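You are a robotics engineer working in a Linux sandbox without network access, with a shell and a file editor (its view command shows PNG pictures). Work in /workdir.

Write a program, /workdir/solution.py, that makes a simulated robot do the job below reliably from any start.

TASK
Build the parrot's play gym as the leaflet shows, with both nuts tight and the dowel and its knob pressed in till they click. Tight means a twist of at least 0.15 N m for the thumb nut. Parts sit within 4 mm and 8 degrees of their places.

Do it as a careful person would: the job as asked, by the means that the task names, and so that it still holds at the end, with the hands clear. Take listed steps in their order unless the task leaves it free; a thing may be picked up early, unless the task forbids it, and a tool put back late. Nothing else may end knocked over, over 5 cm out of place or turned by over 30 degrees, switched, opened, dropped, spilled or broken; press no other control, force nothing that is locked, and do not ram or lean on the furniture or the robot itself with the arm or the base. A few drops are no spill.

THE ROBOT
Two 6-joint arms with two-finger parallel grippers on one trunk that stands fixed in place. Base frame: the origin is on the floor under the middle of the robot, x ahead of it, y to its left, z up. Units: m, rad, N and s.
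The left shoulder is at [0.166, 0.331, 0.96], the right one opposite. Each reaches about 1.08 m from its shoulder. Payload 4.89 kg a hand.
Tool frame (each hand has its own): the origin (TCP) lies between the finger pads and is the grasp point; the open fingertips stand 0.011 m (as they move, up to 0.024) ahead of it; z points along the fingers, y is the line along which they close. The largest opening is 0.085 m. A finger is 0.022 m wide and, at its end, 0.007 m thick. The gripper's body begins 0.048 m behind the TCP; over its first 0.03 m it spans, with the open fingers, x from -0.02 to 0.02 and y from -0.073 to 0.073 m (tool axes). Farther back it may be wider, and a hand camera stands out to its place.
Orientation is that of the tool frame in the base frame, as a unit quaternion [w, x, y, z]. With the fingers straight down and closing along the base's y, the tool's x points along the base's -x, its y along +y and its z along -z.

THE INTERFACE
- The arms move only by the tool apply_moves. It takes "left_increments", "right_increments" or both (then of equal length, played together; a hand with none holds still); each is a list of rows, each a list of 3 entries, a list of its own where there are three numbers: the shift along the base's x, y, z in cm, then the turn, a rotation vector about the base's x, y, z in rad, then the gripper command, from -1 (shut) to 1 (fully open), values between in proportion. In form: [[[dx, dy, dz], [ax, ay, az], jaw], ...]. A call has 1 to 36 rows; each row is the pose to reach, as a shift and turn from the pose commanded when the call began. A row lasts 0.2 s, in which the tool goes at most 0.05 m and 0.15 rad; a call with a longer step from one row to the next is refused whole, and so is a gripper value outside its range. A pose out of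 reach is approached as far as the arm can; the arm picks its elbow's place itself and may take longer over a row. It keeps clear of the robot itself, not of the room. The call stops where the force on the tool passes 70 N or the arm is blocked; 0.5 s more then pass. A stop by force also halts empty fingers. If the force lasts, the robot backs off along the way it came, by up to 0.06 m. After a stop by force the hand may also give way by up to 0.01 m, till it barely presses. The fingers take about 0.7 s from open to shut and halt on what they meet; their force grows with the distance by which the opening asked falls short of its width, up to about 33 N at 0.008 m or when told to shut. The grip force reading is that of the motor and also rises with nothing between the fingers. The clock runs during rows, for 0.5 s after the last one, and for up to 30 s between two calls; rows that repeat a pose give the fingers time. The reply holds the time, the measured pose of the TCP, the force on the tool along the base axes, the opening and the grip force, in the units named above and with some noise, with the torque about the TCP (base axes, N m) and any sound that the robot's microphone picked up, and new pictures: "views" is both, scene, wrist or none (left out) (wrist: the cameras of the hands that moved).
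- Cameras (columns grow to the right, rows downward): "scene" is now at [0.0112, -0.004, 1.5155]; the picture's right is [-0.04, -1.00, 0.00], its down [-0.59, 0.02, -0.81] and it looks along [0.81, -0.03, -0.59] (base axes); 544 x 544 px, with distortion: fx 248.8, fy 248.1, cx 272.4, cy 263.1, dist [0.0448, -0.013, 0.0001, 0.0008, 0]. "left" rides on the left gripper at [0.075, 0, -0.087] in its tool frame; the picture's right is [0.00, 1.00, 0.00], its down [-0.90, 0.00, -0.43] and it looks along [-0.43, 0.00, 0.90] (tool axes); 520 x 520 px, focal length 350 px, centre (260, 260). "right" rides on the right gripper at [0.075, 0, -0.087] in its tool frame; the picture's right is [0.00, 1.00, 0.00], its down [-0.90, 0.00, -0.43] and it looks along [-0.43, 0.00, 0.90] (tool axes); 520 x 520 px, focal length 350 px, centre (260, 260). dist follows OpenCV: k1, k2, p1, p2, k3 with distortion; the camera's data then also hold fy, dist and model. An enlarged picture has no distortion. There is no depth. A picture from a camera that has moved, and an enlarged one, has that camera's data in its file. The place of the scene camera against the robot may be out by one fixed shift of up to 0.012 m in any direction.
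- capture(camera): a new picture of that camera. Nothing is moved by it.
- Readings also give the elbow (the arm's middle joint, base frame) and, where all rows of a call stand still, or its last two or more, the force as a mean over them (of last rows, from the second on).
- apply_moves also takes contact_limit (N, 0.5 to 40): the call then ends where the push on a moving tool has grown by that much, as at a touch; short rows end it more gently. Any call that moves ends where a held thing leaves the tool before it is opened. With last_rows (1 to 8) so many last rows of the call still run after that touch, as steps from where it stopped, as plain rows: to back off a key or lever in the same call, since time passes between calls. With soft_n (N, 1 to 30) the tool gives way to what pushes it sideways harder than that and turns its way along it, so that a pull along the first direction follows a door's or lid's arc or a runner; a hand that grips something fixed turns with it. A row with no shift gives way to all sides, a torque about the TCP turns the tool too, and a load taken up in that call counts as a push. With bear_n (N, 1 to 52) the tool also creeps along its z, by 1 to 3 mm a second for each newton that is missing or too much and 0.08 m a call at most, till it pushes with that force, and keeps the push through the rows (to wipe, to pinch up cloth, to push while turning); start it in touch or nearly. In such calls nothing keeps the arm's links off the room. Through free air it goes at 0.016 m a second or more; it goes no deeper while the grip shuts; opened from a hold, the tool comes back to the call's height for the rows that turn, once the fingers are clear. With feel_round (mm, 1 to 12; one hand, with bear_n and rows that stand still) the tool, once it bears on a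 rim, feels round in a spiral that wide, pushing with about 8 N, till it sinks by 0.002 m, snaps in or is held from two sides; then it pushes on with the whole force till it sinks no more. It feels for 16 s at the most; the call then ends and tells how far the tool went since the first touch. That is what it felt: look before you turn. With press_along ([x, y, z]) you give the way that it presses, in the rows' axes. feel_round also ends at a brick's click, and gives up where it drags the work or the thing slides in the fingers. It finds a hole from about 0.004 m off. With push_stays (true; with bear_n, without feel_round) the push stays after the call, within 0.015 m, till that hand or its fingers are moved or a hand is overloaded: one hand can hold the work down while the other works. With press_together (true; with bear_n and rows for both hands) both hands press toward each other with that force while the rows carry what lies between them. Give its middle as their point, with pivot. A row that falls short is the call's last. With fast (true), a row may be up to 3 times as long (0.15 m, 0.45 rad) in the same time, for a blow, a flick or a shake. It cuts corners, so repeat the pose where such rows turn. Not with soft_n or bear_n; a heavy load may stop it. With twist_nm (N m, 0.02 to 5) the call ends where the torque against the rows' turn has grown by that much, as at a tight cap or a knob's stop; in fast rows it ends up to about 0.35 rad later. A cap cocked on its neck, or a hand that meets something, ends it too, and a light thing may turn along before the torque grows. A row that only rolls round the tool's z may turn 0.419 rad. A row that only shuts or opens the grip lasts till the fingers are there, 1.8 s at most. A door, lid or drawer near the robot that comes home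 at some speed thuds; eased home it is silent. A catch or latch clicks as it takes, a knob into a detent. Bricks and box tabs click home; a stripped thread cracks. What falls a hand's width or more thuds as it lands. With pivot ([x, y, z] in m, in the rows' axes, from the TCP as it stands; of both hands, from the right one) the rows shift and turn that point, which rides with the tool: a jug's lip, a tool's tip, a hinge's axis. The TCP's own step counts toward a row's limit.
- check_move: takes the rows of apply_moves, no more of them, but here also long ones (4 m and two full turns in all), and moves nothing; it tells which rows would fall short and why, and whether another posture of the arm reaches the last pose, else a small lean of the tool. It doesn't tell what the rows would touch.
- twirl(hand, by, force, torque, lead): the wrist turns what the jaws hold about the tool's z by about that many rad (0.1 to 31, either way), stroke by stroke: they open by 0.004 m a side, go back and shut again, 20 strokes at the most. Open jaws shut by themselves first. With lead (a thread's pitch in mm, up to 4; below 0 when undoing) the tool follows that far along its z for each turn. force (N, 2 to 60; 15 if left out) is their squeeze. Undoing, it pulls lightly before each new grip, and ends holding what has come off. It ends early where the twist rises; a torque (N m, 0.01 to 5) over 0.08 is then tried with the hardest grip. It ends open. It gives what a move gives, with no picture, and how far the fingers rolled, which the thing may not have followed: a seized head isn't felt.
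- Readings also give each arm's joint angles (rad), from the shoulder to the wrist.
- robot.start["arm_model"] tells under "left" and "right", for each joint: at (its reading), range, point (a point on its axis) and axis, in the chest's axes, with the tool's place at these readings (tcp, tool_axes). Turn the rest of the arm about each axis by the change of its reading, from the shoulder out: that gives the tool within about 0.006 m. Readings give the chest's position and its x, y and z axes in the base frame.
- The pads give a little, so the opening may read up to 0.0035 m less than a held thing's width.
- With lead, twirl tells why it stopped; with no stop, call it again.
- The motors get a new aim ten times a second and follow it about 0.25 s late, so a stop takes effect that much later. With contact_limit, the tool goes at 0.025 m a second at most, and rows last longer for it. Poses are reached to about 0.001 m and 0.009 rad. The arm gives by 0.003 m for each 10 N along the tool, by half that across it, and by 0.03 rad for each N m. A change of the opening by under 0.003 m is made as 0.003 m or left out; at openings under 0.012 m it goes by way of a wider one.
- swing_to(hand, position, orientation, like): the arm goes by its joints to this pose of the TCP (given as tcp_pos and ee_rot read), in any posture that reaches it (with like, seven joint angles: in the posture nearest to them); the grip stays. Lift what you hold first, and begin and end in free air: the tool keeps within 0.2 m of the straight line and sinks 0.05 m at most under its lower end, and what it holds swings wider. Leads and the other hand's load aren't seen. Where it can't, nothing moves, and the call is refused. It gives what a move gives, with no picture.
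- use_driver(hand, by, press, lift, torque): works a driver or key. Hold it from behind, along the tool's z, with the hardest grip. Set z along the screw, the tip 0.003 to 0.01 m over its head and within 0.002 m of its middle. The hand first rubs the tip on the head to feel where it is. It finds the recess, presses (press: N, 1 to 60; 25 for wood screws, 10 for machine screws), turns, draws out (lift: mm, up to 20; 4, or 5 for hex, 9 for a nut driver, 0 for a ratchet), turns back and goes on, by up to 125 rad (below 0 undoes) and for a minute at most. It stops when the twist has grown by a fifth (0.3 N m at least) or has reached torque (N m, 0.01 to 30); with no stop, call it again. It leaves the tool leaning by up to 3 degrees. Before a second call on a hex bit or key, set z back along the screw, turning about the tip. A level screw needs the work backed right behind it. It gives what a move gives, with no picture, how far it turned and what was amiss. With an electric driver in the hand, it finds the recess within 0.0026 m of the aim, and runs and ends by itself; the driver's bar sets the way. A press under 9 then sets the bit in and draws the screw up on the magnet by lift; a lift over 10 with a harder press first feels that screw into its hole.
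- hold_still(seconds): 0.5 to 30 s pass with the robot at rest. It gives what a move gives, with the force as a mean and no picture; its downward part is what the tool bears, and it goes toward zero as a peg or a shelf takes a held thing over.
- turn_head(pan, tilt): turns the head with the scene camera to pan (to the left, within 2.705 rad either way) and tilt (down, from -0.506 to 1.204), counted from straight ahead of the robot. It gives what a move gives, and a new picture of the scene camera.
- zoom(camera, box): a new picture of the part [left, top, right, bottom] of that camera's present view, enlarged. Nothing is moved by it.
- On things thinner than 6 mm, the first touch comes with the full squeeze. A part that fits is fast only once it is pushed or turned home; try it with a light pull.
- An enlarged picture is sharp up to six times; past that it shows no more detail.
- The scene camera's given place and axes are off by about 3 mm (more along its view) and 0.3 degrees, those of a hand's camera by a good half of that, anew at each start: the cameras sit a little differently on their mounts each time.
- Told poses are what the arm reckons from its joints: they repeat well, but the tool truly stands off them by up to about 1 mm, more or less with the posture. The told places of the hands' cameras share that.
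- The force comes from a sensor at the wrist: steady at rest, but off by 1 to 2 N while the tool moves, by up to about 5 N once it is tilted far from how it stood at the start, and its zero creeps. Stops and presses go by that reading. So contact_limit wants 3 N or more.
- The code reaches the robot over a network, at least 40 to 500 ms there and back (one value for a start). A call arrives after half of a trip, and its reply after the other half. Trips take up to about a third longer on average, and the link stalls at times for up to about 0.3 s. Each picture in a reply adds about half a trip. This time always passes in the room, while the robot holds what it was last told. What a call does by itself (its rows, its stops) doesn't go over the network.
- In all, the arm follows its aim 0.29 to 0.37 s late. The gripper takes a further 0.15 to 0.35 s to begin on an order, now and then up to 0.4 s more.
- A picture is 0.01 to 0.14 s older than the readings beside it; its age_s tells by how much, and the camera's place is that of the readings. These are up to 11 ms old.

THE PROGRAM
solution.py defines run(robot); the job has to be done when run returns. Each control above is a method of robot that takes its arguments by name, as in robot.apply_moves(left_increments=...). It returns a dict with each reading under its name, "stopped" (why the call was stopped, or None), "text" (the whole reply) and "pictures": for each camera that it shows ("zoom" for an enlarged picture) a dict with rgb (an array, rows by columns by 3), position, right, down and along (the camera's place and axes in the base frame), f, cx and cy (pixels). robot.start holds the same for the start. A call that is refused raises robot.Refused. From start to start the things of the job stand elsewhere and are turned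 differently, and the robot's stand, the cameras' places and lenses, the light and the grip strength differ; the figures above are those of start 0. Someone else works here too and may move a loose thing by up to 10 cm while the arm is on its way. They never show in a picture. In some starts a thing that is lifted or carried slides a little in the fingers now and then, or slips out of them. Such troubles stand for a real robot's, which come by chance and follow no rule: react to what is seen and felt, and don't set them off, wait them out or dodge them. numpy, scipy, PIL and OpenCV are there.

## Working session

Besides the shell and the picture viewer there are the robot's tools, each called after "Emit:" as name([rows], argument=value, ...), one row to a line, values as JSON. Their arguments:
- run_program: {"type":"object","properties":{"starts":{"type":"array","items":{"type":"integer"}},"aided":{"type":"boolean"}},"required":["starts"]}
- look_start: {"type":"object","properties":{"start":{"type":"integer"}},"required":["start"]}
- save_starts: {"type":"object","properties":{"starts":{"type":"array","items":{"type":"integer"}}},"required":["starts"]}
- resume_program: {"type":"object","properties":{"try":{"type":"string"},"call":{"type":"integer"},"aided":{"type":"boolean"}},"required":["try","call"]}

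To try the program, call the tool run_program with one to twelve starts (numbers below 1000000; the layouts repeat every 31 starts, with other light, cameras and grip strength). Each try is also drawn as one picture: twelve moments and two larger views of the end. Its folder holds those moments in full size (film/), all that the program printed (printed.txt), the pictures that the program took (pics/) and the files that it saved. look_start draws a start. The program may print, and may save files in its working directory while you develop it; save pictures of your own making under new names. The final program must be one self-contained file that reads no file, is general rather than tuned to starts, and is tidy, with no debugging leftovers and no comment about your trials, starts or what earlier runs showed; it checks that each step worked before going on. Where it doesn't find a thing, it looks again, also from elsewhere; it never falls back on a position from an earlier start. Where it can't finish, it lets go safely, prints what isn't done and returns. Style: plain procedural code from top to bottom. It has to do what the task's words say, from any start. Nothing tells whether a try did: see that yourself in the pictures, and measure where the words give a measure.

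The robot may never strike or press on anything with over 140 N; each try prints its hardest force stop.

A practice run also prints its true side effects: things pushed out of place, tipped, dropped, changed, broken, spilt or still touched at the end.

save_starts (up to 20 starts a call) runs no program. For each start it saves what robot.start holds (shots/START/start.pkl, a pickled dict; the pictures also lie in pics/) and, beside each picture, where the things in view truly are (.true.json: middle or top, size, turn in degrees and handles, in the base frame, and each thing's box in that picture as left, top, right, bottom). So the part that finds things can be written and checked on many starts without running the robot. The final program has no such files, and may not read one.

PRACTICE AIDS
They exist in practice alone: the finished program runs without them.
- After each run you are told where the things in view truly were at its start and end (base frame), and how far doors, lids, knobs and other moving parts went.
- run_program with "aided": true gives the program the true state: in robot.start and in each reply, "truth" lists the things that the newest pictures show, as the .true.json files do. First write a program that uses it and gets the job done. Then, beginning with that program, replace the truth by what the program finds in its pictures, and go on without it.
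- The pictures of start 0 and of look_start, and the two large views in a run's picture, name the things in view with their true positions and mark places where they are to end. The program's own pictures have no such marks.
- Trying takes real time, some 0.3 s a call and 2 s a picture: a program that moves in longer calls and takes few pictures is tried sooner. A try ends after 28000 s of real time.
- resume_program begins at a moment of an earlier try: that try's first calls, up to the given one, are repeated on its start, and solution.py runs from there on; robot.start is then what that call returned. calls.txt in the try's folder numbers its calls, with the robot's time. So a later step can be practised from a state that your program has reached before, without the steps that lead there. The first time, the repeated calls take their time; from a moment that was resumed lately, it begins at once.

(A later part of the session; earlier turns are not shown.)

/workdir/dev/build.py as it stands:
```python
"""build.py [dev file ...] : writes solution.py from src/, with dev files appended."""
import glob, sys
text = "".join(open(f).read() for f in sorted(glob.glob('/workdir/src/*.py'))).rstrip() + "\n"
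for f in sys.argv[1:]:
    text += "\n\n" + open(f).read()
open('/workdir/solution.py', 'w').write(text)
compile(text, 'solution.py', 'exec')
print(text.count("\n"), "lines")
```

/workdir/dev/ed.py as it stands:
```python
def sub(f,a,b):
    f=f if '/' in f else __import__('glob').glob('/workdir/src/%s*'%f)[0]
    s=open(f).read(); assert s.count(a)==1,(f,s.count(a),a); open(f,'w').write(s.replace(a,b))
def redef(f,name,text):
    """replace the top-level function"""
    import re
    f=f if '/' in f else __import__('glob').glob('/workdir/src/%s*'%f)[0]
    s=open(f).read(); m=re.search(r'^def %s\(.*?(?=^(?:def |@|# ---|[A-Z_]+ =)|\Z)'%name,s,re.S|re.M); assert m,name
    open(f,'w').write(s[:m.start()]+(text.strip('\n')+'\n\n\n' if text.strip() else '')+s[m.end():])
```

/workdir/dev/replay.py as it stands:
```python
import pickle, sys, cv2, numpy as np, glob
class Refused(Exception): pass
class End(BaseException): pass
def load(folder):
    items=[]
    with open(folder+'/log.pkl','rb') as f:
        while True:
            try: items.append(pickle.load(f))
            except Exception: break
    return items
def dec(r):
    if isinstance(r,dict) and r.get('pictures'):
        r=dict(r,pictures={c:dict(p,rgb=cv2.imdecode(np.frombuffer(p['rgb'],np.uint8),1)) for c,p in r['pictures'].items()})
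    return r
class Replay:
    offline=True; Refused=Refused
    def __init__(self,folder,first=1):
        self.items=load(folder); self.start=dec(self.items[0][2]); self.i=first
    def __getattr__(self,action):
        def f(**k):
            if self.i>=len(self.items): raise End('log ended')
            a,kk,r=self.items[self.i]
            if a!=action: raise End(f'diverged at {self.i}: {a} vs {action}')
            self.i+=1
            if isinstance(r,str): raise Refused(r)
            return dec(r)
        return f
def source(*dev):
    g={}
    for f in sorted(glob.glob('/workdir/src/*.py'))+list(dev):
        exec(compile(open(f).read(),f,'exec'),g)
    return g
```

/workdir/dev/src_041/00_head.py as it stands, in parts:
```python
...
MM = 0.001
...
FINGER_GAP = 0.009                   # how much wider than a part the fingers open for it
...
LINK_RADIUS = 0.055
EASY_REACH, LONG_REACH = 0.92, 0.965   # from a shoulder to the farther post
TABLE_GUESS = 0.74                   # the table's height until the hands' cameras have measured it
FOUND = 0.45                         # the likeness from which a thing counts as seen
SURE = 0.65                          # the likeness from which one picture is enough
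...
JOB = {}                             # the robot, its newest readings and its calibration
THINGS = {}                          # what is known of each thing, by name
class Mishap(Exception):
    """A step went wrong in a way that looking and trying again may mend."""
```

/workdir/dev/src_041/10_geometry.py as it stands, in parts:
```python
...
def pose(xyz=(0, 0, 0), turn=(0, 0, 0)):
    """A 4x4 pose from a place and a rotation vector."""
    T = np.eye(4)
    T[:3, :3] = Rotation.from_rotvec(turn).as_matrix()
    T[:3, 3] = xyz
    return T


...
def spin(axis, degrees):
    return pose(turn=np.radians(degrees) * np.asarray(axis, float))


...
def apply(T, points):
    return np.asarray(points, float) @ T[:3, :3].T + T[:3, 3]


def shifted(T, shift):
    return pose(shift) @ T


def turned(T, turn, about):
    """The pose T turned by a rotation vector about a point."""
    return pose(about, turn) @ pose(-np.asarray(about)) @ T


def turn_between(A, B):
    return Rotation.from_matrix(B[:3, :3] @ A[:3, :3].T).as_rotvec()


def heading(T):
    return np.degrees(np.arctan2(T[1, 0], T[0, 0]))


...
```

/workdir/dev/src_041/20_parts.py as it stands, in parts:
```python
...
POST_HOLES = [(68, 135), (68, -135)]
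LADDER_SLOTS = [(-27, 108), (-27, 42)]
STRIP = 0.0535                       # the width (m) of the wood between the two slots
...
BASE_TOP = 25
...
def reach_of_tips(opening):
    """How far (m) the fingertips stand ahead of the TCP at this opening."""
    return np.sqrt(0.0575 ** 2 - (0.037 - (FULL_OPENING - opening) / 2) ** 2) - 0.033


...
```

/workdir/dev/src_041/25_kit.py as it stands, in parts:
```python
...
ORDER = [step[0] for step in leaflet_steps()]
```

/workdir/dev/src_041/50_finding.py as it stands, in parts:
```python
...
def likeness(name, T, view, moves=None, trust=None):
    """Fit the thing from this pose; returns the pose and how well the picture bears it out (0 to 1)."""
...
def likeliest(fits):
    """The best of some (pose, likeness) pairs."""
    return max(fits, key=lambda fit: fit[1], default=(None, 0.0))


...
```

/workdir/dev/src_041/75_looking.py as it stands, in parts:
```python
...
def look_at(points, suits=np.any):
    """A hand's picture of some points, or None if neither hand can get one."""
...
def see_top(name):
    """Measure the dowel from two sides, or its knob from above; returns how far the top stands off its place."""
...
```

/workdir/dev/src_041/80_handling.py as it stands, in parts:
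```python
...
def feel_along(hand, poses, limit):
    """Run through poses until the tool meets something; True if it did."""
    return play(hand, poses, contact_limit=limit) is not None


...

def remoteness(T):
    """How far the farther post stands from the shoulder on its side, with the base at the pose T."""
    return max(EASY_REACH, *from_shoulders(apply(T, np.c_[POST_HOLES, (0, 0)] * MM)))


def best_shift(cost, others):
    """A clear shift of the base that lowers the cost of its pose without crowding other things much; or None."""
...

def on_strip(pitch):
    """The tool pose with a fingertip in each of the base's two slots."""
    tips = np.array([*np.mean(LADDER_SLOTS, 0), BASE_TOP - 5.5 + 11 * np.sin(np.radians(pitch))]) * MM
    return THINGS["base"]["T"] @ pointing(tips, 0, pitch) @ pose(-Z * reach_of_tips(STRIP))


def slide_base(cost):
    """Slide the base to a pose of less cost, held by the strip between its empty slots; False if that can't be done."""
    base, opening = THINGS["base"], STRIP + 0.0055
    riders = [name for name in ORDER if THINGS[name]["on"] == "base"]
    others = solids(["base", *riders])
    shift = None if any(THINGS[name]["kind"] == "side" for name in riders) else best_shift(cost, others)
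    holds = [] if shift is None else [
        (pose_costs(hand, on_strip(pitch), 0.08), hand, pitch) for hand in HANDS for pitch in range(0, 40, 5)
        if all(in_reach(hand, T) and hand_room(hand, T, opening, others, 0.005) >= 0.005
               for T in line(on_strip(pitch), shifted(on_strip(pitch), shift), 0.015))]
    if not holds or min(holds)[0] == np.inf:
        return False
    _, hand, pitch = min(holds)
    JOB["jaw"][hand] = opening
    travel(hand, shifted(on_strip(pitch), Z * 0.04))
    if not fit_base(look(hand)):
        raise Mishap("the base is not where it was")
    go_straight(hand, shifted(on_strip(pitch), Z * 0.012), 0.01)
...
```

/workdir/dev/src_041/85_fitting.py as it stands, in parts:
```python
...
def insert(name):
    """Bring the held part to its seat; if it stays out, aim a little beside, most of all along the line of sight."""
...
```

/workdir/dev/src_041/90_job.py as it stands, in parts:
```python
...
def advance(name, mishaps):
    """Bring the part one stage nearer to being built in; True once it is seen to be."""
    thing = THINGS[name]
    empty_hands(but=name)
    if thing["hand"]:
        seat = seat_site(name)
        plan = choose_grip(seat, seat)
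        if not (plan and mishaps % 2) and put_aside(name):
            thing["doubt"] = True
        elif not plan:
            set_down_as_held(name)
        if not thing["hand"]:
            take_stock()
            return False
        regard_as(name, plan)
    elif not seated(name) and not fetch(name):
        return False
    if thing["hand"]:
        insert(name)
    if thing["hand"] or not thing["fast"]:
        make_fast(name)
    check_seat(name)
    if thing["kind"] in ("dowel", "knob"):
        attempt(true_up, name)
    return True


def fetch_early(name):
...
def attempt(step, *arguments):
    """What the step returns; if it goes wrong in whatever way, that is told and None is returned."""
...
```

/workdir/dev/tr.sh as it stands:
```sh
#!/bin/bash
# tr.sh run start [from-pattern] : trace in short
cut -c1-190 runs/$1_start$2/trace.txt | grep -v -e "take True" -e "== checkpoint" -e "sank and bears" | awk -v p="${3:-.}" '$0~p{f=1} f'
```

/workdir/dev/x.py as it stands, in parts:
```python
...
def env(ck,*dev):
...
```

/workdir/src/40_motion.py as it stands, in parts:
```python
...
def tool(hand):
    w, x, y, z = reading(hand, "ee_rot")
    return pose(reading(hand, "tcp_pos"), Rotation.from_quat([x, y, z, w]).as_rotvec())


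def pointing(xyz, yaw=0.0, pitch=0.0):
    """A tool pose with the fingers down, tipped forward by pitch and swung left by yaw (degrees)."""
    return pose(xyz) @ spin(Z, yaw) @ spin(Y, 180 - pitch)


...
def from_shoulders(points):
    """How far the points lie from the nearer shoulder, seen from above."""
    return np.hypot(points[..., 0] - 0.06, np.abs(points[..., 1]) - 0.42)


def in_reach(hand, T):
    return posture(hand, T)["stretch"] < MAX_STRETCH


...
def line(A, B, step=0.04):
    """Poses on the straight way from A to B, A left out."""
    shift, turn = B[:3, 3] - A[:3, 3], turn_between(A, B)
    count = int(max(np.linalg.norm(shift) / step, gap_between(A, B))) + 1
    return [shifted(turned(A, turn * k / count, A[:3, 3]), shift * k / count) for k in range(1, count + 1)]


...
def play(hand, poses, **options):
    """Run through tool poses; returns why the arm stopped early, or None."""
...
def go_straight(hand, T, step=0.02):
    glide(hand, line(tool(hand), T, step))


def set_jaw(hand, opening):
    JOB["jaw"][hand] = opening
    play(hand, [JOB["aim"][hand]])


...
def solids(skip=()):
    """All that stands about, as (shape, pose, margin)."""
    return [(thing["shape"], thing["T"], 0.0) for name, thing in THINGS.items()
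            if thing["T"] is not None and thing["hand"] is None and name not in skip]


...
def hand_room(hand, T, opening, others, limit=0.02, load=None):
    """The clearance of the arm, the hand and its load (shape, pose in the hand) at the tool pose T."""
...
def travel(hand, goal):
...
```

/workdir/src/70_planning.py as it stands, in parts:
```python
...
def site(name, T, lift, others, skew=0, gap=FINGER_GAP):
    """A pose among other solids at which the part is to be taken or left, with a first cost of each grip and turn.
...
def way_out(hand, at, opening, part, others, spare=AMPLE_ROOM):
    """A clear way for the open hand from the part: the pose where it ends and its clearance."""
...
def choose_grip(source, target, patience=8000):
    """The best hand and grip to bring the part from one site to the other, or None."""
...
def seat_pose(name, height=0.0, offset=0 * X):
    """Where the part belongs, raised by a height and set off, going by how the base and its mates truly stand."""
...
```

```bash
cd /workdir; python - <<'EOF'
import sys; sys.path.insert(0,'dev')
from ed import *
redef('80','remoteness','''
def remoteness(T):
    """How far the posts and the ladder stand from the nearer shoulder at the most, with the base at the pose T."""
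    places = np.c_[[*POST_HOLES, np.mean(LADDER_SLOTS, 0)], np.zeros(3)] * MM
    return max(EASY_REACH, *from_shoulders(apply(T, places)) + BEHIND_PERCH * Z * (T[0, 0] < 0))
''')
sub('80','''    return max(EASY_REACH, *from_shoulders(apply(T, places)) + BEHIND_PERCH * Z * (T[0, 0] < 0))''',
'''    post, other_post, ladder = from_shoulders(apply(T, places))
    return max(EASY_REACH, post, other_post, ladder + BEHIND_PERCH * (T[0, 0] < 0))''')
redef('80','on_strip','''
def on_strip(pitch):
    """The tool pose with a fingertip in each of the base's two slots."""
    base = THINGS["base"]["T"]
    tips = np.array([*np.mean(LADDER_SLOTS, 0), BASE_TOP - 5.5 + 11 * np.sin(np.radians(pitch))]) * MM
    return pointing(apply(base, tips), (heading(base) + 90) % 180 - 90, pitch) @ pose(-Z * reach_of_tips(STRIP))
''')
sub('80','''        if all(in_reach(hand, T) and hand_room(hand, T, opening, others, 0.005) >= 0.005
               for T in line(on_strip(pitch), shifted(on_strip(pitch), shift), 0.015))]''',
'''        if hand_room(hand, on_strip(pitch), opening, solids(["base"]), 0.005) >= 0.005
        and all(in_reach(hand, T) and hand_room(hand, T, opening, others, 0.005) >= 0.005
                for T in line(on_strip(pitch), shifted(on_strip(pitch), shift), 0.015))]''')
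sub('00','''EASY_REACH, LONG_REACH = 0.92, 0.965   # from a shoulder to the farther post
''','''EASY_REACH, LONG_REACH = 0.92, 0.965   # from a shoulder to the farther post
BEHIND_PERCH = 0.095                 # the reach that it costs to get at a ladder behind the perch
''')
EOF
grep -n "def heading" -A4 src/10_geometry.py
cat > dev/d3.py <<'EOF'
from x import *
import itertools
for ck in sys.argv[1:]:
  for flip in (0,180):
    g=env(ck); TH=g['THINGS']; g['_say']=lambda *a:None
    g['settle']('base',TH['base']['T']@g['spin'](g['Z'],flip))
    row=[]
    for built in (0,5):
        for n in g['ORDER'][:built]: TH[n].update(T=g['seat_pose'](n),on='base',done=True)
        riders=[n for n in g['ORDER'] if TH[n]['on']=='base']; others=g['solids'](['base',*riders])
        sh=g['best_shift'](g['remoteness'],others)
        ok=[h[0]+str(p) for h in g['HANDS'] for p in range(0,40,5) if g['pose_costs'](h,g['on_strip'](p),0.08)<np.inf and g['hand_room'](h,g['on_strip'](p),0.059,g['solids'](['base']),0.005)>=0.005]
        row.append('%s -> %.3f %s'%(None if sh is None else np.round(sh*100)[:2],0 if sh is None else g['remoteness'](g['shifted'](TH['base']['T'],sh)),ok[:2]+ok[-1:]))
    print(ck[5:20],flip,'%.3f'%g['remoteness'](TH['base']['T']),' | '.join(row))
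EOF
first(){ ls runs/$1_start$2/ck/*.pkl | sort -V | head -1; }
OMP_NUM_THREADS=1 python dev/d3.py $(first 044 28) $(for s in 134 136 138 141 142 143; do first 042 $s; done)
```

```text
52:def heading(T):
53-    return np.degrees(np.arctan2(T[1, 0], T[0, 0]))
54-
55-
56-def lean(T):
044_start28/ck/ 0 0.958 [-2. -3.] -> 0.927 ['l10', 'l15', 'r35'] | [-4. -1.] -> 0.920 ['r0', 'r5', 'r5']
044_start28/ck/ 180 0.920 None -> 0.000 ['l0', 'l5', 'r35'] | None -> 0.000 ['l0', 'l5', 'r35']
042_start134/ck 0 0.920 None -> 0.000 ['l0', 'l5', 'r35'] | None -> 0.000 ['l0', 'l5', 'r35']
042_start134/ck 180 0.994 None -> 0.000 ['l5', 'l10', 'r35'] | None -> 0.000 ['l5', 'r0', 'r5']
042_start136/ck 0 0.959 None -> 0.000 ['l0', 'l5', 'r35'] | None -> 0.000 ['l0', 'l5', 'r35']
042_start136/ck 180 0.998 None -> 0.000 ['l5', 'l10', 'r35'] | None -> 0.000 ['l5', 'l5']
042_start138/ck 0 0.960 None -> 0.000 ['l0', 'l5', 'r35'] | [-4. -0.] -> 0.923 ['l0', 'l5', 'r35']
042_start138/ck 180 1.041 None -> 0.000 ['l15', 'l20', 'r35'] | [-9.  3.] -> 0.954 []
042_start141/ck 0 0.948 None -> 0.000 ['l0', 'l5', 'r35'] | [-3. -0.] -> 0.920 ['l0', 'l5', 'r35']
042_start141/ck 180 0.972 None -> 0.000 ['l35', 'r0', 'r35'] | [-5. -2.] -> 0.920 ['r0', 'r5', 'r5']
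042_start142/ck 0 0.920 None -> 0.000 ['l0', 'l5', 'r35'] | None -> 0.000 ['l0', 'l5', 'r35']
042_start142/ck 180 0.984 [-1. -1.] -> 0.971 ['l30', 'l35', 'r35'] | [-6. -2.] -> 0.920 ['r0', 'r5', 'r5']
042_start143/ck 0 0.959 [-3. -1.] -> 0.927 ['l0', 'l5', 'r35'] | [-4. -1.] -> 0.920 ['l0', 'l5', 'r35']
042_start143/ck 180 1.035 [-3. -1.] -> 1.003 ['l15', 'l20', 'r35'] | [-10.  -4.] -> 0.927 []
```

```bash
cd /workdir; echo '{}' > dev/cfg.json; python dev/build.py dev/rec.py dev/trace.py dev/t_steps.py
```

```text
2915 lines
```

Emit:
run_program(starts=[28,59,90,121], aided=true)

```text
start 28: the program ran to its end; ended at 1867 s after 655 calls; force stops 0; side effects: none; picture: runs/045_start28/film.png
truly, at the start (base frame, m): play gym base middle [0.833, 0.012, 0.752], turned 80.0 degrees; perch post middle [0.865, 0.378, 0.841], turned -90.0 degrees; perch post middle [0.94, 0.378, 0.841], turned -90.0 degrees; long perch middle [0.652, -0.073, 0.749], turned -90.0 degrees; ladder side middle [0.9, 0.322, 0.814], turned -90.0 degrees; ladder side middle [0.9, 0.268, 0.814], turned -90.0 degrees; red rung middle [0.751, 0.27, 0.749], turned 91.0 degrees; yellow rung middle [0.726, 0.491, 0.749], turned 169.0 degrees; green rung middle [0.931, 0.482, 0.749], turned 3.0 degrees; blue rung middle [0.739, 0.412, 0.749], turned -1.0 degrees; blue chew block middle [0.736, -0.447, 0.749], turned 37.0 degrees; orange chew wheel middle [0.83, -0.43, 0.748], turned 139.0 degrees; purple chew block middle [0.744, -0.367, 0.749], turned -167.0 degrees; yellow chew wheel middle [0.724, -0.216, 0.748], turned -147.0 degrees; red chew block middle [0.871, -0.248, 0.749], turned -77.0 degrees; feed cup middle [1.007, -0.454, 0.758], turned -141.0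 degrees
truly, at the end (base frame, m): play gym base middle [0.833, 0.013, 0.752], turned 80.0 degrees; perch post middle [0.789, 0.157, 0.844], turned -101.0 degrees; perch post middle [0.743, -0.109, 0.844], turned -101.0 degrees; long perch middle [0.766, 0.025, 0.924], turned -100.0 degrees; ladder side middle [0.853, -0.033, 0.817], turned 80.0 degrees; ladder side middle [0.841, -0.099, 0.817], turned 80.0 degrees; red rung middle [0.894, -0.074, 0.798], turned -100.0 degrees; blue rung middle [0.799, -0.058, 0.876], turned 80.0 degrees; blue chew block middle [0.879, 0.042, 0.78], turned 170.0 degrees; orange chew wheel middle [0.879, 0.043, 0.797], turned -136.0 degrees; purple chew block middle [0.879, 0.043, 0.814], turned -100.0 degrees; yellow chew wheel middle [0.878, 0.043, 0.831], turned -157.0 degrees; red chew block middle [0.879, 0.042, 0.848], turned -10.0 degrees; feed cup middle [0.848, 0.13, 0.774], turned 73.0 degrees; feed cup middle [0.915, 0.118, 0.774], turned 153.0 degrees; thumb nut middle [0.743, -0.109, 0.941], turned -56.0 degrees
The play gym is built.

start 59: the program ran to its end; ended at 1947 s after 686 calls; force stops 0; side effects: none; picture: runs/045_start59/film.png
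truly, at the start (base frame, m): play gym base middle [0.833, 0.012, 0.752], turned 80.0 degrees; perch post middle [0.865, 0.378, 0.841], turned -90.0 degrees; perch post middle [0.94, 0.378, 0.841], turned -90.0 degrees; long perch middle [0.652, -0.073, 0.749], turned -90.0 degrees; ladder side middle [0.9, 0.322, 0.814], turned -90.0 degrees; ladder side middle [0.9, 0.268, 0.814], turned -90.0 degrees; red rung middle [0.751, 0.27, 0.749], turned 91.0 degrees; yellow rung middle [0.726, 0.491, 0.749], turned 169.0 degrees; green rung middle [0.931, 0.482, 0.749], turned 3.0 degrees; blue rung middle [0.739, 0.412, 0.749], turned -1.0 degrees; blue chew block middle [0.736, -0.447, 0.749], turned 37.0 degrees; orange chew wheel middle [0.83, -0.43, 0.748], turned 139.0 degrees; purple chew block middle [0.744, -0.367, 0.749], turned -167.0 degrees; yellow chew wheel middle [0.724, -0.216, 0.748], turned -147.0 degrees; red chew block middle [0.871, -0.248, 0.749], turned -77.0 degrees; feed cup middle [1.007, -0.454, 0.758], turned -141.0 degrees
truly, at the end (base frame, m): play gym base middle [0.833, 0.013, 0.752], turned 80.0 degrees; perch post middle [0.79, 0.158, 0.844], turned -102.0 degrees; perch post middle [0.743, -0.108, 0.844], turned -101.0 degrees; long perch middle [0.766, 0.026, 0.924], turned -100.0 degrees; ladder side middle [0.853, -0.033, 0.817], turned 80.0 degrees; ladder side middle [0.841, -0.099, 0.817], turned 80.0 degrees; blue rung middle [0.8, -0.058, 0.876], turned 80.0 degrees; blue chew block middle [0.879, 0.043, 0.78], turned 170.0 degrees; orange chew wheel middle [0.88, 0.043, 0.797], turned -137.0 degrees; purple chew block middle [0.879, 0.043, 0.814], turned -100.0 degrees; yellow chew wheel middle [0.88, 0.044, 0.831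], turned -161.0 degrees; red chew block middle [0.879, 0.043, 0.848], turned -10.0 degrees; feed cup middle [0.915, 0.118, 0.774], turned -70.0 degrees; feed cup middle [0.849, 0.13, 0.774], turned 93.0 degrees; thumb nut middle [0.743, -0.108, 0.941], turned -63.0 degrees; thumb nut middle [0.79, 0.158, 0.941], turned 19.0 degrees
the perch is not where it was
The play gym is built.

start 90: the program ran to its end; ended at 1904 s after 679 calls; force stops 0; side effects: none; picture: runs/045_start90/film.png
truly, at the start (base frame, m): play gym base middle [0.833, 0.012, 0.752], turned 80.0 degrees; perch post middle [0.865, 0.378, 0.841], turned -90.0 degrees; perch post middle [0.94, 0.378, 0.841], turned -90.0 degrees; long perch middle [0.652, -0.073, 0.749], turned -90.0 degrees; ladder side middle [0.9, 0.322, 0.814], turned -90.0 degrees; ladder side middle [0.9, 0.268, 0.814], turned -90.0 degrees; red rung middle [0.751, 0.27, 0.749], turned 91.0 degrees; yellow rung middle [0.726, 0.491, 0.749], turned 169.0 degrees; green rung middle [0.931, 0.482, 0.749], turned 3.0 degrees; blue rung middle [0.739, 0.412, 0.749], turned -1.0 degrees; blue chew block middle [0.736, -0.447, 0.749], turned 37.0 degrees; orange chew wheel middle [0.83, -0.43, 0.748], turned 139.0 degrees; purple chew block middle [0.744, -0.367, 0.749], turned -167.0 degrees; yellow chew wheel middle [0.724, -0.216, 0.748], turned -147.0 degrees; red chew block middle [0.871, -0.248, 0.749], turned -77.0 degrees; feed cup middle [1.007, -0.454, 0.758], turned -141.0 degrees
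truly, at the end (base frame, m): play gym base middle [0.834, 0.013, 0.752], turned 80.0 degrees; perch post middle [0.791, 0.158, 0.845], turned -101.0 degrees; perch post middle [0.743, -0.108, 0.845], turned -101.0 degrees; long perch middle [0.766, 0.025, 0.924], turned -100.0 degrees; ladder side middle [0.853, -0.033, 0.817], turned 80.0 degrees; ladder side middle [0.841, -0.099, 0.817], turned 80.0 degrees; blue rung middle [0.799, -0.059, 0.876], turned 79.0 degrees; blue chew block middle [0.88, 0.042, 0.78], turned 171.0 degrees; orange chew wheel middle [0.881, 0.042, 0.797], turned -137.0 degrees; purple chew block middle [0.88, 0.042, 0.814], turned -99.0 degrees; yellow chew wheel middle [0.88, 0.042, 0.831], turned -139.0 degrees; red chew block middle [0.88, 0.041, 0.848], turned 45.0 degrees; feed cup middle [0.916, 0.117, 0.774], turned -62.0 degrees; feed cup middle [0.849, 0.13, 0.774], turned 96.0 degrees; thumb nut middle [0.743, -0.108, 0.941], turned -72.0 degrees; thumb nut middle [0.791, 0.158, 0.941], turned 20.0 degrees
The play gym is built.

start 121: the program ran to its end; ended at 1811 s after 653 calls; force stops 0; side effects: none; picture: runs/045_start121/film.png
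truly, at the start (base frame, m): play gym base middle [0.833, 0.012, 0.752], turned 80.0 degrees; perch post middle [0.865, 0.378, 0.841], turned -90.0 degrees; perch post middle [0.94, 0.378, 0.841], turned -90.0 degrees; long perch middle [0.652, -0.073, 0.749], turned -90.0 degrees; ladder side middle [0.9, 0.322, 0.814], turned -90.0 degrees; ladder side middle [0.9, 0.268, 0.814], turned -90.0 degrees; red rung middle [0.751, 0.27, 0.749], turned 91.0 degrees; yellow rung middle [0.726, 0.491, 0.749], turned 169.0 degrees; green rung middle [0.931, 0.482, 0.749], turned 3.0 degrees; blue rung middle [0.739, 0.412, 0.749], turned -1.0 degrees; blue chew block middle [0.736, -0.447, 0.749], turned 37.0 degrees; orange chew wheel middle [0.83, -0.43, 0.748], turned 139.0 degrees; purple chew block middle [0.744, -0.367, 0.749], turned -167.0 degrees; yellow chew wheel middle [0.724, -0.216, 0.748], turned -147.0 degrees; red chew block middle [0.871, -0.248, 0.749], turned -77.0 degrees; feed cup middle [1.007, -0.454, 0.758], turned -141.0 degrees
truly, at the end (base frame, m): play gym base middle [0.833, 0.012, 0.752], turned 80.0 degrees; perch post middle [0.79, 0.157, 0.844], turned -101.0 degrees; perch post middle [0.743, -0.109, 0.844], turned -101.0 degrees; long perch middle [0.766, 0.025, 0.924], turned -100.0 degrees; ladder side middle [0.852, -0.033, 0.817], turned 80.0 degrees; ladder side middle [0.841, -0.099, 0.817], turned 80.0 degrees; blue rung middle [0.8, -0.057, 0.876], turned 80.0 degrees; blue chew block middle [0.879, 0.042, 0.78], turned 170.0 degrees; orange chew wheel middle [0.879, 0.042, 0.797], turned -138.0 degrees; purple chew block middle [0.878, 0.042, 0.814], turned -100.0 degrees; yellow chew wheel middle [0.879, 0.042, 0.831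], turned -157.0 degrees; red chew block middle [0.879, 0.041, 0.848], turned -10.0 degrees; feed cup middle [0.915, 0.118, 0.774], turned -69.0 degrees; feed cup middle [0.848, 0.13, 0.774], turned 94.0 degrees; thumb nut middle [0.743, -0.109, 0.941], turned -60.0 degrees; thumb nut middle [0.79, 0.157, 0.941], turned 35.0 degrees
The play gym is built.
```

```bash
cd /workdir; OMP_NUM_THREADS=1 python dev/endcheck.py runs/045_start* 2>&1 | cut -c1-200; bash dev/tr.sh 045 90 "plan yellow wheel" | grep -v "stock$\| base True" | cut -c1-170 | head -60; cat dev/endcheck.py | head -40
```

```text
045_start121 15 red rung 2.1 [ 0.2  1.9 -1. ] t9; blue rung 1.7 [ 0.7  1.2 -1. ] t9; red block 1.6 [ 0.  -1.5 -0.5] t1;
045_start28 15 red block 1.6 [ 0.  -1.5 -0.5] t0; blue block 1.6 [ 0.  -1.5 -0.5] t0; left ladder side 1.4 [ 0.2 -1.  -1. ] t0;
045_start59 15 red rung 1.9 [ 1.2 -1.1 -1. ] t7; blue rung 1.5 [ 0.7 -0.8 -1. ] t9; left ladder side 1.4 [ 0.2 -1.  -1. ] t0;
045_start90 15 red block 2.5 [ 0.  -2.5 -0.5] t1; blue rung 2.4 [-1.3 -1.8 -1. ] t9; red rung 2.3 [ 0.2 -2.1 -1. ] t8;
[540 1512s] plan yellow wheel left c2.9 t10 a-57 undr s0.769 -> t10 a-55 undr s0.764  grip [ 2. -2. 28.] (5s)
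[543 1527s]  sight yellow wheel True d(-0.7 0.1 0.0 | 0.0 0.0 0.0) ERR(0.9 -1.0 -0.2 t0)
[550 1553s]  in hand 0.88 0.80 d(-0.4 -0.0 0.0 | -0.0 -0.0 -0.0) ERR(0.8 -0.6 -0.4 t0)
[550 1553s]  mate dowel d(0.0 0.0 0.0 | 0.0 -0.1 -0.0) lean 2.36
[552 1556s]  in hand 0.87 0.81 d(0.0 -0.2 -0.0 | -0.0 -0.0 0.0) ERR(1.2 -0.9 0.1 t0)
[552 1556s]  mate dowel d(0.0 0.1 0.0 | -0.0 -0.0 0.0) lean 2.34
[553 1560s]  threaded True calls 1 F[ 0.  -0.3  1.4] T[0.04 0.04 0.04] o38.0 short 49.7 of 60.5
[554 1566s]  lower short 0.0 dF [0.2 0.  0.4] stopped
[557 1570s]  mate dowel d(0.3 0.4 0.0 | -0.8 0.6 -0.0) lean 1.41
[557 1570s]  inspect yellow wheel True 0.97 (rival 0.51) d(-0.1 -0.3 0.7 | 0.0 -0.1 -0.1) ERR(1.1 0.9 0.3 t2)
[561 1576s] plan red block right c3.4 t30 a12 undr s0.607 -> t30 a80 undr s0.765  grip [ 0.  4. 30.] (1s)
[563 1582s]  sight red block True d(-0.4 0.8 0.0 | 0.0 0.0 1.1) ERR(1.9 -0.6 -0.2 t0)
[570 1603s]  in hand 0.87 0.74 d(1.6 0.6 0.1 | -0.0 -0.0 0.0) ERR(1.7 0.9 -1.3 t0)
[570 1603s]  mate dowel d(0.0 -0.0 0.0 | 0.1 0.1 -0.0) lean 1.52
[572 1606s]  in hand 0.92 0.86 d(-0.1 -0.0 0.0 | -0.0 -0.0 0.0) ERR(1.4 2.1 -0.8 t0)
[572 1606s]  mate dowel d(-0.0 -0.0 0.0 | 0.0 -0.0 -0.0) lean 1.56
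[574 1613s]  bear 8 {} d(0.2 0.1 -28.2 | 0.2 -0.0 0.0) F[-1.6 -0.1 -1.6] T[ 0.54 -0.23 -0.08] o32.0 short 14.5
[574 1613s]  threaded True calls 2 F[-1.6 -0.1 -1.6] T[ 0.54 -0.23 -0.08] o32.0 short 14.5 of 44.5
[575 1616s]  lower short 0.3 dF [ 0.4 -1.2 -0.2] stopped
[578 1620s]  mate dowel d(0.0 -0.3 0.0 | 0.7 0.0 0.0) lean 2.25
[578 1620s]  inspect red block True 0.78 (rival 0.55) d(-0.1 -0.0 -0.2 | 0.5 0.0 0.5) ERR(0.8 0.1 0.3 t2)
[582 1627s] plan green knob right c1.8 t20 a-3 undr s0.587 -> t20 a20 undr s0.765  grip [-0. -0. 29.] (0s)
[584 1632s]  sight green knob True d(-1.0 0.7 0.0 | 0.0 0.0 0.0) true?
[591 1654s]  in hand 0.84 0.26 d(0.7 -1.0 0.0 | -0.0 -0.0 -0.0) true?
[591 1654s]  mate dowel d(-0.1 0.0 0.0 | 0.0 -0.1 -0.0) lean 2.28
[593 1657s]  in hand 0.86 0.80 d(0.3 -0.2 0.0 | -0.0 0.0 -0.0) true?
[593 1657s]  mate dowel d(-0.0 0.0 0.0 | -0.1 -0.0 0.0) lean 2.23
[594 1662s]  threaded True calls 1 F[-0.5 -1.3 -1.9] T[ 0.29 -0.16  0.02] o23.1 short 2.9 of 14.0
[595 1664s]  lower short 1.0 dF [ 0.  -0.8  2. ] stopped
[603 1687s]   text: heard: snap
[603 1687s]  bear 25 {} d(1.2 0.1 -1.5 | -0.1 -0.8 -0.0) F[-1.4  0.4 24.3] T[ 0.05 -0.08  0.09] o0.0 
[604 1689s]  bear 6 {} d(-0.8 0.5 0.1 | 0.1 0.7 0.0) F[-0.7  0.   5.9] T[ 0.04 -0.09  0.08] o0.0 
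[609 1698s]  sight green knob True d(-1.0 0.6 0.0 | 0.0 0.0 0.0) true?
[609 1698s]  top off green knob [-1.5 -4.3 -0. ]
[618 1720s]  sight green knob True d(-0.1 -1.2 0.0 | 0.0 0.0 0.0) true?
[618 1720s]  top off green knob [-0.1 -1.2 -0. ]
[622 1728s] plan back cup left c3.5 t30 a-47 undr s0.756 -> t30 a-130 undr s0.795  grip [ -7. -11.  44.] (3s)
[625 1740s]  sight back cup True d(-0.5 0.9 0.0 | 0.0 0.0 0.0) ERR(-271.7 154.4 -0.2 t0)
[632 1786s]  in hand 0.75 0.69 d(-0.8 0.0 0.1 | -0.0 0.0 0.0) ERR(-167.3 585.5 52.4 t0)
[634 1788s]  in hand 0.88 0.81 d(-0.3 0.1 0.1 | -0.0 0.0 -0.0) ERR(-156.9 583.6 32.3 t0)
[635 1792s]  lower short 7.5 dF [-0.9  0.1 -0.3] stopped
[636 1794s]  bear 10 {} d(-1.0 0.1 -7.3 | -0.0 0.2 -0.2) F[-6.8  0.2  6.3] T[ 0.06  0.16 -0.04] o48.4 short 0.2
[640 1799s]  inspect back cup True 0.88 (rival 0.43) d(0.3 -0.2 0.2 | -0.4 -0.2 -0.0) ERR(-157.1 584.2 15.8 t0)
[644 1808s] plan front cup right c3.6 t20 a-15 undr s0.765 -> t20 a30 undr s0.600 STAGE(675.0 75.0 739.8 y0.0 l0.0) grip [-1. -1. 39.] (2s)
[647 1819s]  sight front cup True d(-1.9 0.4 0.0 | 0.0 0.0 0.0) ERR(1.3 -0.6 -0.2 t0)
[654 1842s]  in hand 0.66 0.60 d(1.6 -0.7 0.1 | 0.0 -0.0 0.0) ERR(1.9 0.3 -1.1 t0)
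[656 1845s]  in hand 0.76 0.70 d(0.1 -0.1 0.0 | 0.0 -0.0 0.0) ERR(2.3 0.2 -0.7 t0)
[657 1848s]  lower short -0.1 dF [1.2 0.  1.4] stopped
[659 1852s] plan front cup left c1.8 t10 a-15 undr s0.559 -> t10 a20 undr s0.774  grip [-4. -3. 46.] (0s)
[662 1861s]  sight front cup True d(-0.9 -0.4 0.0 | 0.0 0.0 0.0) ERR(1.1 -0.4 -0.2 t0)
[669 1886s]  in hand 0.87 0.84 d(-0.2 -0.0 0.0 | 0.0 -0.0 0.0) ERR(0.9 0.3 -0.5 t0)
[671 1889s]  in hand 0.88 0.84 d(-0.0 -0.0 0.0 | 0.0 -0.0 -0.0) ERR(1.1 0.3 -0.6 t0)
[672 1893s]  lower short -0.1 dF [0.  0.4 1.3] stopped
[675 1896s]  inspect front cup True 0.91 (rival 0.49) d(-0.2 -0.1 0.2 | -0.1 -0.0 -0.0) ERR(0.3 0.5 -0.2 t0)
"""endcheck.py run... : where the parts truly end, against their seats on the true base (aided runs)"""
import sys; sys.path.insert(0,'dev')
from replay import *
g=source(); globals().update(g)
NM={'post':'perch post','perch':'long perch','side':'ladder side','cup':'feed cup'}
for run in sys.argv[1:]:
    last={}
    it=load(run)
    tr=[r['truth'] for a,k,r in it if isinstance(r,dict) and r.get('truth')][-3:]
    del it
    things=[u for t in tr[::-1] for u in (t['things'] if isinstance(t,dict) else t)]
    b=next(u for u in things if 'base' in u['name']); 
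    posts=[u for u in things if u['name']=='perch post']; sides=[u for u in things if u['name']=='ladder side']
    B=pose([*b['centre'][:2],0.74])@spin(Z,b['yaw']+90); out=[]
    for name,kind_name,colour,seat,mates,entry in leaflet_steps():
        m=apply(B@pose((seat+BASE_TOP*Z)*MM),shapes()[kind_name]['middle'])
        c=[u for u in things if u['name']==NM.get(kind_name) or kind_name in('rung','block','wheel','hexagon') and colour in u['name'] and ('rung' in u['name'])==(kind_name=='rung')]
        if not c: continue
        u=min(c,key=lambda u:np.linalg.norm(m-u['centre'])); d=(np.array(u['centre'])-m)*1000
        if np.linalg.norm(d)<30: out.append((np.linalg.norm(d),name,d.round(1),u['tilt']))
    print(run[5:],len(out),*['%s %.1f %s t%d;'%(n,e,d,t) for e,n,d,t in sorted(out,key=lambda o:-o[0])[:3]])
```

```bash
cd /workdir; cat > dev/q1.py <<'EOF'
from x import *
for run in sys.argv[2:]:
    it=load(run); prev=None; print(run)
    for n,(a,k,r) in enumerate(it):
        if isinstance(r,dict) and r.get('truth') and n>540:
            t=r['truth']; t=t['things'] if isinstance(t,dict) else t
            cur={u['name']:round(u['yaw']) for u in t if 'chew' in u['name'] and u['centre'][2]>0.77}
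            if cur and (prev is None or any(abs(cur[k]-prev.get(k,cur[k]))>2 for k in cur)): print(n,a,{k.split()[0]:v for k,v in cur.items()})
            prev={**(prev or {}),**cur}
    if sys.argv[1]!='-':
        lo,hi=map(int,sys.argv[1].split('-'))
        for n in range(lo,hi):
            a,k,r=it[n]
            if a=='apply_moves':
                h=[x for x in k if 'increments' in x][0].split('_')[0]
                print(n,h,len(k[h+'_increments']),{x:v for x,v in k.items() if 'incre' not in x},r[h+'_tcp_pos'],r[h+'_opening'],r[h+'_wrist_force'],(r['stopped'] or '')[:40])
            else: print(n,a)
EOF
OMP_NUM_THREADS=1 python dev/q1.py 596-643 runs/045_start90 | cut -c1-170
```

```text
runs/045_start90
541 apply_moves {'blue': 171, 'orange': -137, 'purple': -100}
569 apply_moves {'blue': 171, 'orange': -137, 'purple': -100, 'yellow': -145, 'red': -10}
594 apply_moves {'blue': 171, 'orange': -137, 'purple': -99, 'yellow': -140, 'red': 45}
596 right 2 {} [0.8793, 0.0379, 0.901] 0.0231 [-0.4, -1.8, -1.3] 
597 right 1 {} [0.8793, 0.0379, 0.9011] 0.0316 [-0.7, -2.0, -1.3] 
598 right 4 {} [0.8676, 0.0336, 0.9348] 0.0316 [0.0, -2.3, -2.6] 
599 left 1 {} [0.4195, 0.549, 1.1202] 0.0 [-0.1, -0.6, 0.9] 
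600 right 22 {} [0.4201, -0.5501, 1.12] 0.0316 [2.4, -1.3, -1.7] 
601 left 21 {} [0.8759, 0.038, 0.9421] 0.0 [-0.5, 0.3, 0.5] 
602 left 16 {'contact_limit': 5} [0.8761, 0.0381, 0.9215] 0.0 [-0.7, 0.2, 1.3] stopped in row 14 (left hand): the force
603 left 7 {'bear_n': 25, 'press_along': [0, 0, -1]} [0.8773, 0.0382, 0.92] 0.0 [-1.4, 0.4, 24.3] 
604 left 7 {'bear_n': 6, 'press_along': [0, 0, -1]} [0.8765, 0.0387, 0.9201] 0.0 [-0.7, 0.0, 5.9] 
605 left 2 {} [0.8765, 0.0388, 0.9201] 0.0 [-0.3, -0.1, 2.9] 
606 left 2 {} [0.8764, 0.0389, 0.9203] 0.0 [-0.7, 0.0, 0.8] 
607 left 3 {} [0.8767, 0.0379, 0.9417] 0.0 [-0.6, 0.1, 0.4] 
608 left 20 {} [0.8334, 0.0096, 0.9842] 0.0 [-0.7, -0.5, -0.7] 
609 zoom
610 left 21 {} [0.876, 0.0381, 0.9339] 0.0 [-0.5, 0.1, 0.8] 
611 left 1 {} [0.876, 0.0382, 0.9338] 0.0328 [-0.3, 0.0, 0.7] 
612 left 9 {'contact_limit': 7} [0.8819, 0.0373, 0.898] 0.0328 [-0.2, -0.3, 0.3] 
613 left 1 {} [0.8819, 0.0374, 0.8981] 0.0241 [0.0, 0.1, 0.4] 
614 left 7 {} [0.8832, 0.0414, 0.8979] 0.0241 [-0.9, -1.7, 0.1] 
615 left 1 {} [0.8832, 0.0414, 0.898] 0.0328 [-0.3, -0.3, 0.1] 
616 left 5 {} [0.8775, 0.0433, 0.9344] 0.0328 [-0.2, -0.3, -0.1] 
617 left 21 {} [0.8334, 0.0137, 0.9836] 0.0328 [-1.0, -0.3, -0.5] 
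618 zoom
619 left 28 {} [0.4204, 0.5502, 1.1204] 0.0328 [-0.6, -1.3, 0.3] 
620 zoom
621 zoom
622 zoom
623 left 27 {} [0.7143, -0.2784, 0.8144] 0.0328 [0.9, 0.2, 0.2] 
624 left 1 {} [0.7142, -0.2785, 0.8144] 0.0588 [0.8, 0.0, 0.4] 
625 capture
626 left 4 {} [0.7145, -0.2765, 0.8147] 0.0588 [0.3, 0.0, 0.9] 
627 left 9 {'contact_limit': 7} [0.7263, -0.29, 0.7839] 0.0588 [0.5, 0.2, 0.8] 
628 left 1 {} [0.7263, -0.29, 0.7841] 0.0484 [0.4, 0.0, 0.7] 
629 left 6 {'contact_limit': 18} [0.7263, -0.2898, 0.8042] 0.0484 [0.2, 0.2, 0.0] 
630 left 35 {} [0.8529, -0.0492, 0.9401] 0.0484 [-0.9, -0.2, 0.0] 
631 left 35 {} [0.8479, 0.1422, 0.8367] 0.0484 [1.6, 0.4, 0.7] 
632 capture
633 left 6 {'contact_limit': 6} [0.8587, 0.1399, 0.8168] 0.0484 [0.7, -0.1, 1.1] 
634 capture
635 left 15 {'contact_limit': 5} [0.8585, 0.1396, 0.8074] 0.0484 [-0.2, 0.0, 0.8] stopped in row 9 (left hand): the force 
636 left 7 {'bear_n': 10, 'press_along': [0, 0, -1]} [0.8575, 0.1397, 0.8001] 0.0484 [-6.8, 0.2, 6.3] 
637 left 2 {} [0.8578, 0.1396, 0.8002] 0.0484 [-4.2, 0.2, 0.8] 
638 left 1 {} [0.8578, 0.1396, 0.8001] 0.0572 [0.5, -0.4, 1.4] 
639 left 6 {} [0.8753, 0.1589, 0.844] 0.0572 [0.2, -0.5, 1.0] 
640 capture
641 left 33 {} [0.4203, 0.5503, 1.1205] 0.0572 [-0.8, -0.2, 1.1] 
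642 zoom
```

```bash
cd /workdir; cat > dev/q2.py <<'EOF'
from x import *
it=load(sys.argv[1]); lo,hi=map(int,sys.argv[2].split('-'))
for n in range(lo,hi):
    a,k,r=it[n]; t=r.get('truth') or []; t=t['things'] if isinstance(t,dict) else t
    red=[(np.round(u['centre'],3).tolist(),round(u['yaw'])) for u in t if u['name']==sys.argv[3]]
    if a=='apply_moves':
        h=[x for x in k if 'increments' in x][0].split('_')[0]
        print(n,h,len(k[h+'_increments']),list(x for x in k if 'incre' not in x),r[h+'_tcp_pos'],r[h+'_opening'],r[h+'_wrist_force'],(r['stopped'] or '')[:18],red)
    else: print(n,a,red)
EOF
OMP_NUM_THREADS=1 python dev/q2.py runs/045_start90 572-597 "red chew block" | cut -c1-170; ls runs/045_start90/ck | sort -n | tail -6 | tr '\n' ' '
```

```text
572 capture [([0.879, 0.036, 0.901], -10)]
573 right 14 ['contact_limit'] [0.8787, 0.0353, 0.9121] 0.032 [-1.5, -2.5, -2.7] stopped in row 11  [([0.879, 0.038, 0.891], -10)]
574 right 7 ['bear_n', 'press_along'] [0.8789, 0.0354, 0.8839] 0.032 [-1.6, -0.1, -1.6]  [([0.879, 0.038, 0.863], -10)]
575 right 12 ['contact_limit'] [0.879, 0.0362, 0.8697] 0.032 [-1.2, -1.3, -1.8] stopped in row 12  [([0.879, 0.039, 0.849], -10)]
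576 right 1 [] [0.879, 0.0363, 0.8697] 0.0408 [-1.3, -1.5, -3.6]  [([0.879, 0.039, 0.848], -10)]
577 right 6 [] [0.8747, 0.0118, 0.9114] 0.0408 [-1.9, -2.0, -3.8]  [([0.879, 0.039, 0.848], -10)]
578 capture [([0.879, 0.039, 0.848], -10)]
579 right 23 [] [0.4197, -0.5497, 1.1198] 0.0408 [1.2, -1.7, -2.5]  [([0.879, 0.039, 0.848], -10)]
580 zoom [([0.879, 0.039, 0.848], -10)]
581 zoom [([0.879, 0.039, 0.848], -10)]
582 zoom [([0.879, 0.039, 0.848], -10)]
583 right 15 [] [0.8171, -0.324, 0.8027] 0.0328 [0.3, -2.1, -0.9]  [([0.879, 0.039, 0.848], -10)]
584 capture [([0.879, 0.039, 0.848], -10)]
585 right 4 [] [0.8169, -0.3244, 0.8029] 0.0328 [0.5, -1.6, -1.2]  [([0.879, 0.039, 0.848], -10)]
586 right 9 ['contact_limit'] [0.8285, -0.3255, 0.7692] 0.0328 [-0.1, -2.1, -1.4]  [([0.879, 0.039, 0.848], -10)]
587 right 1 [] [0.8285, -0.3255, 0.7692] 0.0231 [0.1, -2.2, -1.2]  [([0.879, 0.039, 0.848], -10)]
588 right 6 ['contact_limit'] [0.8286, -0.3256, 0.7893] 0.0231 [0.6, -2.8, -1.6]  [([0.879, 0.039, 0.848], -10)]
589 right 35 [] [0.8649, -0.07, 0.9414] 0.0231 [0.3, -3.1, -2.0]  [([0.879, 0.039, 0.848], -10)]
590 right 9 [] [0.8806, 0.0357, 0.9414] 0.0231 [-0.1, -3.4, -2.2]  [([0.879, 0.039, 0.848], -10)]
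591 capture [([0.879, 0.039, 0.848], -10)]
592 right 7 ['contact_limit'] [0.8798, 0.0372, 0.9213] 0.0231 [0.0, -2.5, -0.7]  [([0.879, 0.039, 0.848], -10)]
593 capture [([0.879, 0.039, 0.848], -10)]
594 right 14 ['contact_limit'] [0.8793, 0.0379, 0.9021] 0.0231 [-0.5, -1.3, -1.9]  [([0.878, 0.038, 0.848], 45)]
595 right 8 ['contact_limit'] [0.8792, 0.0379, 0.9002] 0.0231 [-0.5, -2.1, 0.1] stopped in row 8 ( [([0.878, 0.038, 0.848], 45)]
596 right 2 [] [0.8793, 0.0379, 0.901] 0.0231 [-0.4, -1.8, -1.3]  [([0.878, 0.038, 0.848], 45)]
509.pkl 540.pkl 561.pkl 582.pkl 622.pkl 644.pkl 
```

```bash
cd /workdir; cat > dev/q3.py <<'EOF'
from x import *
import os
n=0
for run in sys.argv[1:]:
    if not os.path.exists(run+'/log.pkl') or not os.path.exists(run+'/printed.txt') or 'is built' not in open(run+'/printed.txt').read(): continue
    try: it=load(run)
    except Exception: continue
    last={}
    for a,k,r in it[-150:]:
        if isinstance(r,dict) and r.get('truth'):
            t=r['truth']; t=t['things'] if isinstance(t,dict) else t
            last.update({u['name']:u for u in t})
    if 'red chew block' not in last or last['red chew block']['centre'][2]<0.84: continue
    b=last['play gym base']['yaw']; n+=1
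    e=[(last[c+' chew block']['yaw']-b+p/2)%p-p/2 for c,p in (('blue',90),('purple',60),('red',90)) if c+' chew block' in last]
    if max(map(abs,e))>3.5: print(run,np.round(e))
print(n,'runs')
EOF
OMP_NUM_THREADS=1 timeout 570 python dev/q3.py runs/03[0-9]_start* runs/04*_start*; python - <<'EOF'
import json,glob
f=glob.glob('/workdir/shots/*/pics/*scene*.true.json')[0]
d=json.load(open(f)); d=d['things'] if isinstance(d,dict) and 'things' in d else d
for u in (d if isinstance(d,list) else d.values()):
    if 'red chew' in str(u): print(u)
EOF
```

```text
runs/045_start90 [  1.   1. -35.]
46 runs
{'name': 'red chew block', 'centre': [0.64, 0.028, 0.749], 'size': [0.032, 0.032, 0.018], 'yaw': 63.0, 'tilt': 0, 'foot_top_z': [0.74, 0.758], 'box': [273, 294, 283, 305]}
```

```bash
cd /workdir; rm -rf dev/src_045; cp -r src dev/src_045; python - <<'EOF'
import sys; sys.path.insert(0,'dev')
from ed import *
redef('85','true_up','''
def nudge(name, change, lowest=0.0):
    """Take a part of the tower where it stands, no lower than a height over the table, move it a little and let go."""
    thing, others = THINGS[name], solids([name, "dowel"])
    place = site(name, thing["T"], 0.0, others)
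    for hand, costs in place["costs"].items():
        costs[place["at"][..., 2, 3] < JOB["table"] + lowest] = np.inf
        costs[~in_reach(hand, change @ place["at"])] = np.inf
    plan = choose_grip(place, place)
    way = line(plan["take"], change @ plan["take"], MM) if plan else []
    if not (way and all(hand_room(plan["hand"], T, plan["width"] + FINGER_GAP, others, MM) >= MM for T in way)):
        raise Mishap(f"there is no grip for setting the {name} right")
    hand, opening = plan["hand"], plan["width"] + FINGER_GAP
    travel(hand, plan["hover"])
    set_jaw(hand, opening)
    if feel_along(hand, line(tool(hand), plan["take"], 0.005) + [plan["take"]], 7):
        go_straight(hand, plan["hover"], 0.012)
        return
    set_jaw(hand, 0.0)
    play(hand, way + way[-1:] * 2)
    set_jaw(hand, opening)
    thing["T"] = THINGS["base"]["T"] @ thing["seat"]
    away = way_out(hand, way[-1], opening, [(thing["shape"], thing["T"], 0.0)], others)[0]
    go_straight(hand, change @ plan["hover"] if away is None else away, 0.012)


def true_up(name):
    """Take the dowel by its top or by its knob and set it upright, for it can lean in its hole."""
    for _ in range(3):
        off = see_top(name)
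        if np.linalg.norm(off) < 0.002:
            return
        nudge(name, pose(-off), 0.135)


def square_up(name):
    """Turn the top chew square to the base again if it has spun on the dowel; True if it had to be turned."""
    thing = THINGS[name]
    for count in range(3):
        seat = seat_pose(name)
        view = look_at(apply(seat, thing["shape"]["skin"]))
        T, score = likeliest([likeness(name, seat @ spin(Z, yaw), view) for yaw in range(-42, 45, 6) if view])
        if score < SURE or abs(turn_between(T, seat)[2]) < np.radians(5):
            return count > 0
        thing["T"] = T
        nudge(name, turned(np.eye(4), turn_between(T, seat), T[:3, 3]))
    return True
''')
sub('90','''        attempt(true_up, name)
''','''        attempt(true_up, name)
    if thing["kind"] == "knob" and attempt(square_up, ORDER[ORDER.index(name) - 1]):
        attempt(true_up, name)
''')
EOF
ls dev/*.py | tr '\n' ' '; grep -n "true_up\|see_top\|resume" dev/*.py | grep -v plain_ | cut -c1-200; sed -n 1,30p dev/t_resume.py 2>/dev/null
```

```text
dev/a.py dev/b1.py dev/b2.py dev/b3.py dev/b4.py dev/b5.py dev/b6.py dev/b7.py dev/b8.py dev/b9.py dev/build.py dev/calviews.py dev/col1.py dev/col2.py dev/d1.py dev/d2.py dev/d3.py dev/drop.py dev/dry.py dev/dry2.py dev/e1.py dev/e2.py dev/e3.py dev/e4.py dev/e5.py dev/ed.py dev/endcheck.py dev/endpic.py dev/ev_hand.py dev/ev_survey.py dev/fing.py dev/g.py dev/g1.py dev/g2.py dev/geofit.py dev/geofit2.py dev/grab.py dev/head.py dev/jumps.py dev/lib0.py dev/m1.py dev/m2.py dev/mem.py dev/mont.py dev/n1.py dev/n2.py dev/n2b.py dev/n3.py dev/n4.py dev/n5.py dev/p1.py dev/p2.py dev/p3.py dev/p4.py dev/p5.py dev/p6.py dev/pic.py dev/plain_038.py dev/plain_043.py dev/q1.py dev/q2.py dev/q3.py dev/rec.py dev/replay.py dev/s1.py dev/s2.py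 dev/s3.py dev/s4.py dev/s5.py dev/s6.py dev/s7.py dev/s8.py dev/seatmap.py dev/shadow.py dev/showfail.py dev/stat_in.py dev/t1.py dev/t2.py dev/t_aim.py dev/t_base.py dev/t_base2.py dev/t_base3.py dev/t_board.py dev/t_drag.py dev/t_hand.py dev/t_lean.py dev/t_mate.py dev/t_mate2.py dev/t_nut.py dev/t_roll.py dev/t_route.py dev/t_sight.py dev/t_steps.py dev/t_surv2.py dev/t_survey.py dev/t_x.py dev/tint.py dev/top.py dev/trace.py dev/truth.py dev/unused.py dev/wall.py dev/why.py dev/x.py dev/x26.py dev/e4.py:46:        true_up(name)
dev/e4.py:81:open('src/85_fitting.py','a').write('''def true_up(name):
dev/e5.py:4:def see_top(name):
dev/e5.py:19:redef('85','true_up','''
dev/e5.py:20:def true_up(name):
dev/e5.py:24:        off = see_top(name)
dev/e5.py:44:        true_up(name)
dev/e5.py:46:        attempt(true_up, name)
dev/e5.py:49:s=s.replace('''_wrap("see_lean", lambda r, s, name: _say(" lean", name, "%.1f mm" % (1000 * r), (THINGS[name]["T"][:2, 2] * 119).round(1)))''','''_wrap("see_top", lambda r, s, name: _say(
dev/t_lean.py:10:def true_up(name):
dev/trace.py:44:_wrap("see_top", lambda r, s, name: _say(" top off", name, (1000 * r).round(1)))
dev/trace.py:97:    """Set up, from a checkpoint if the config names one; True if resumed."""
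```

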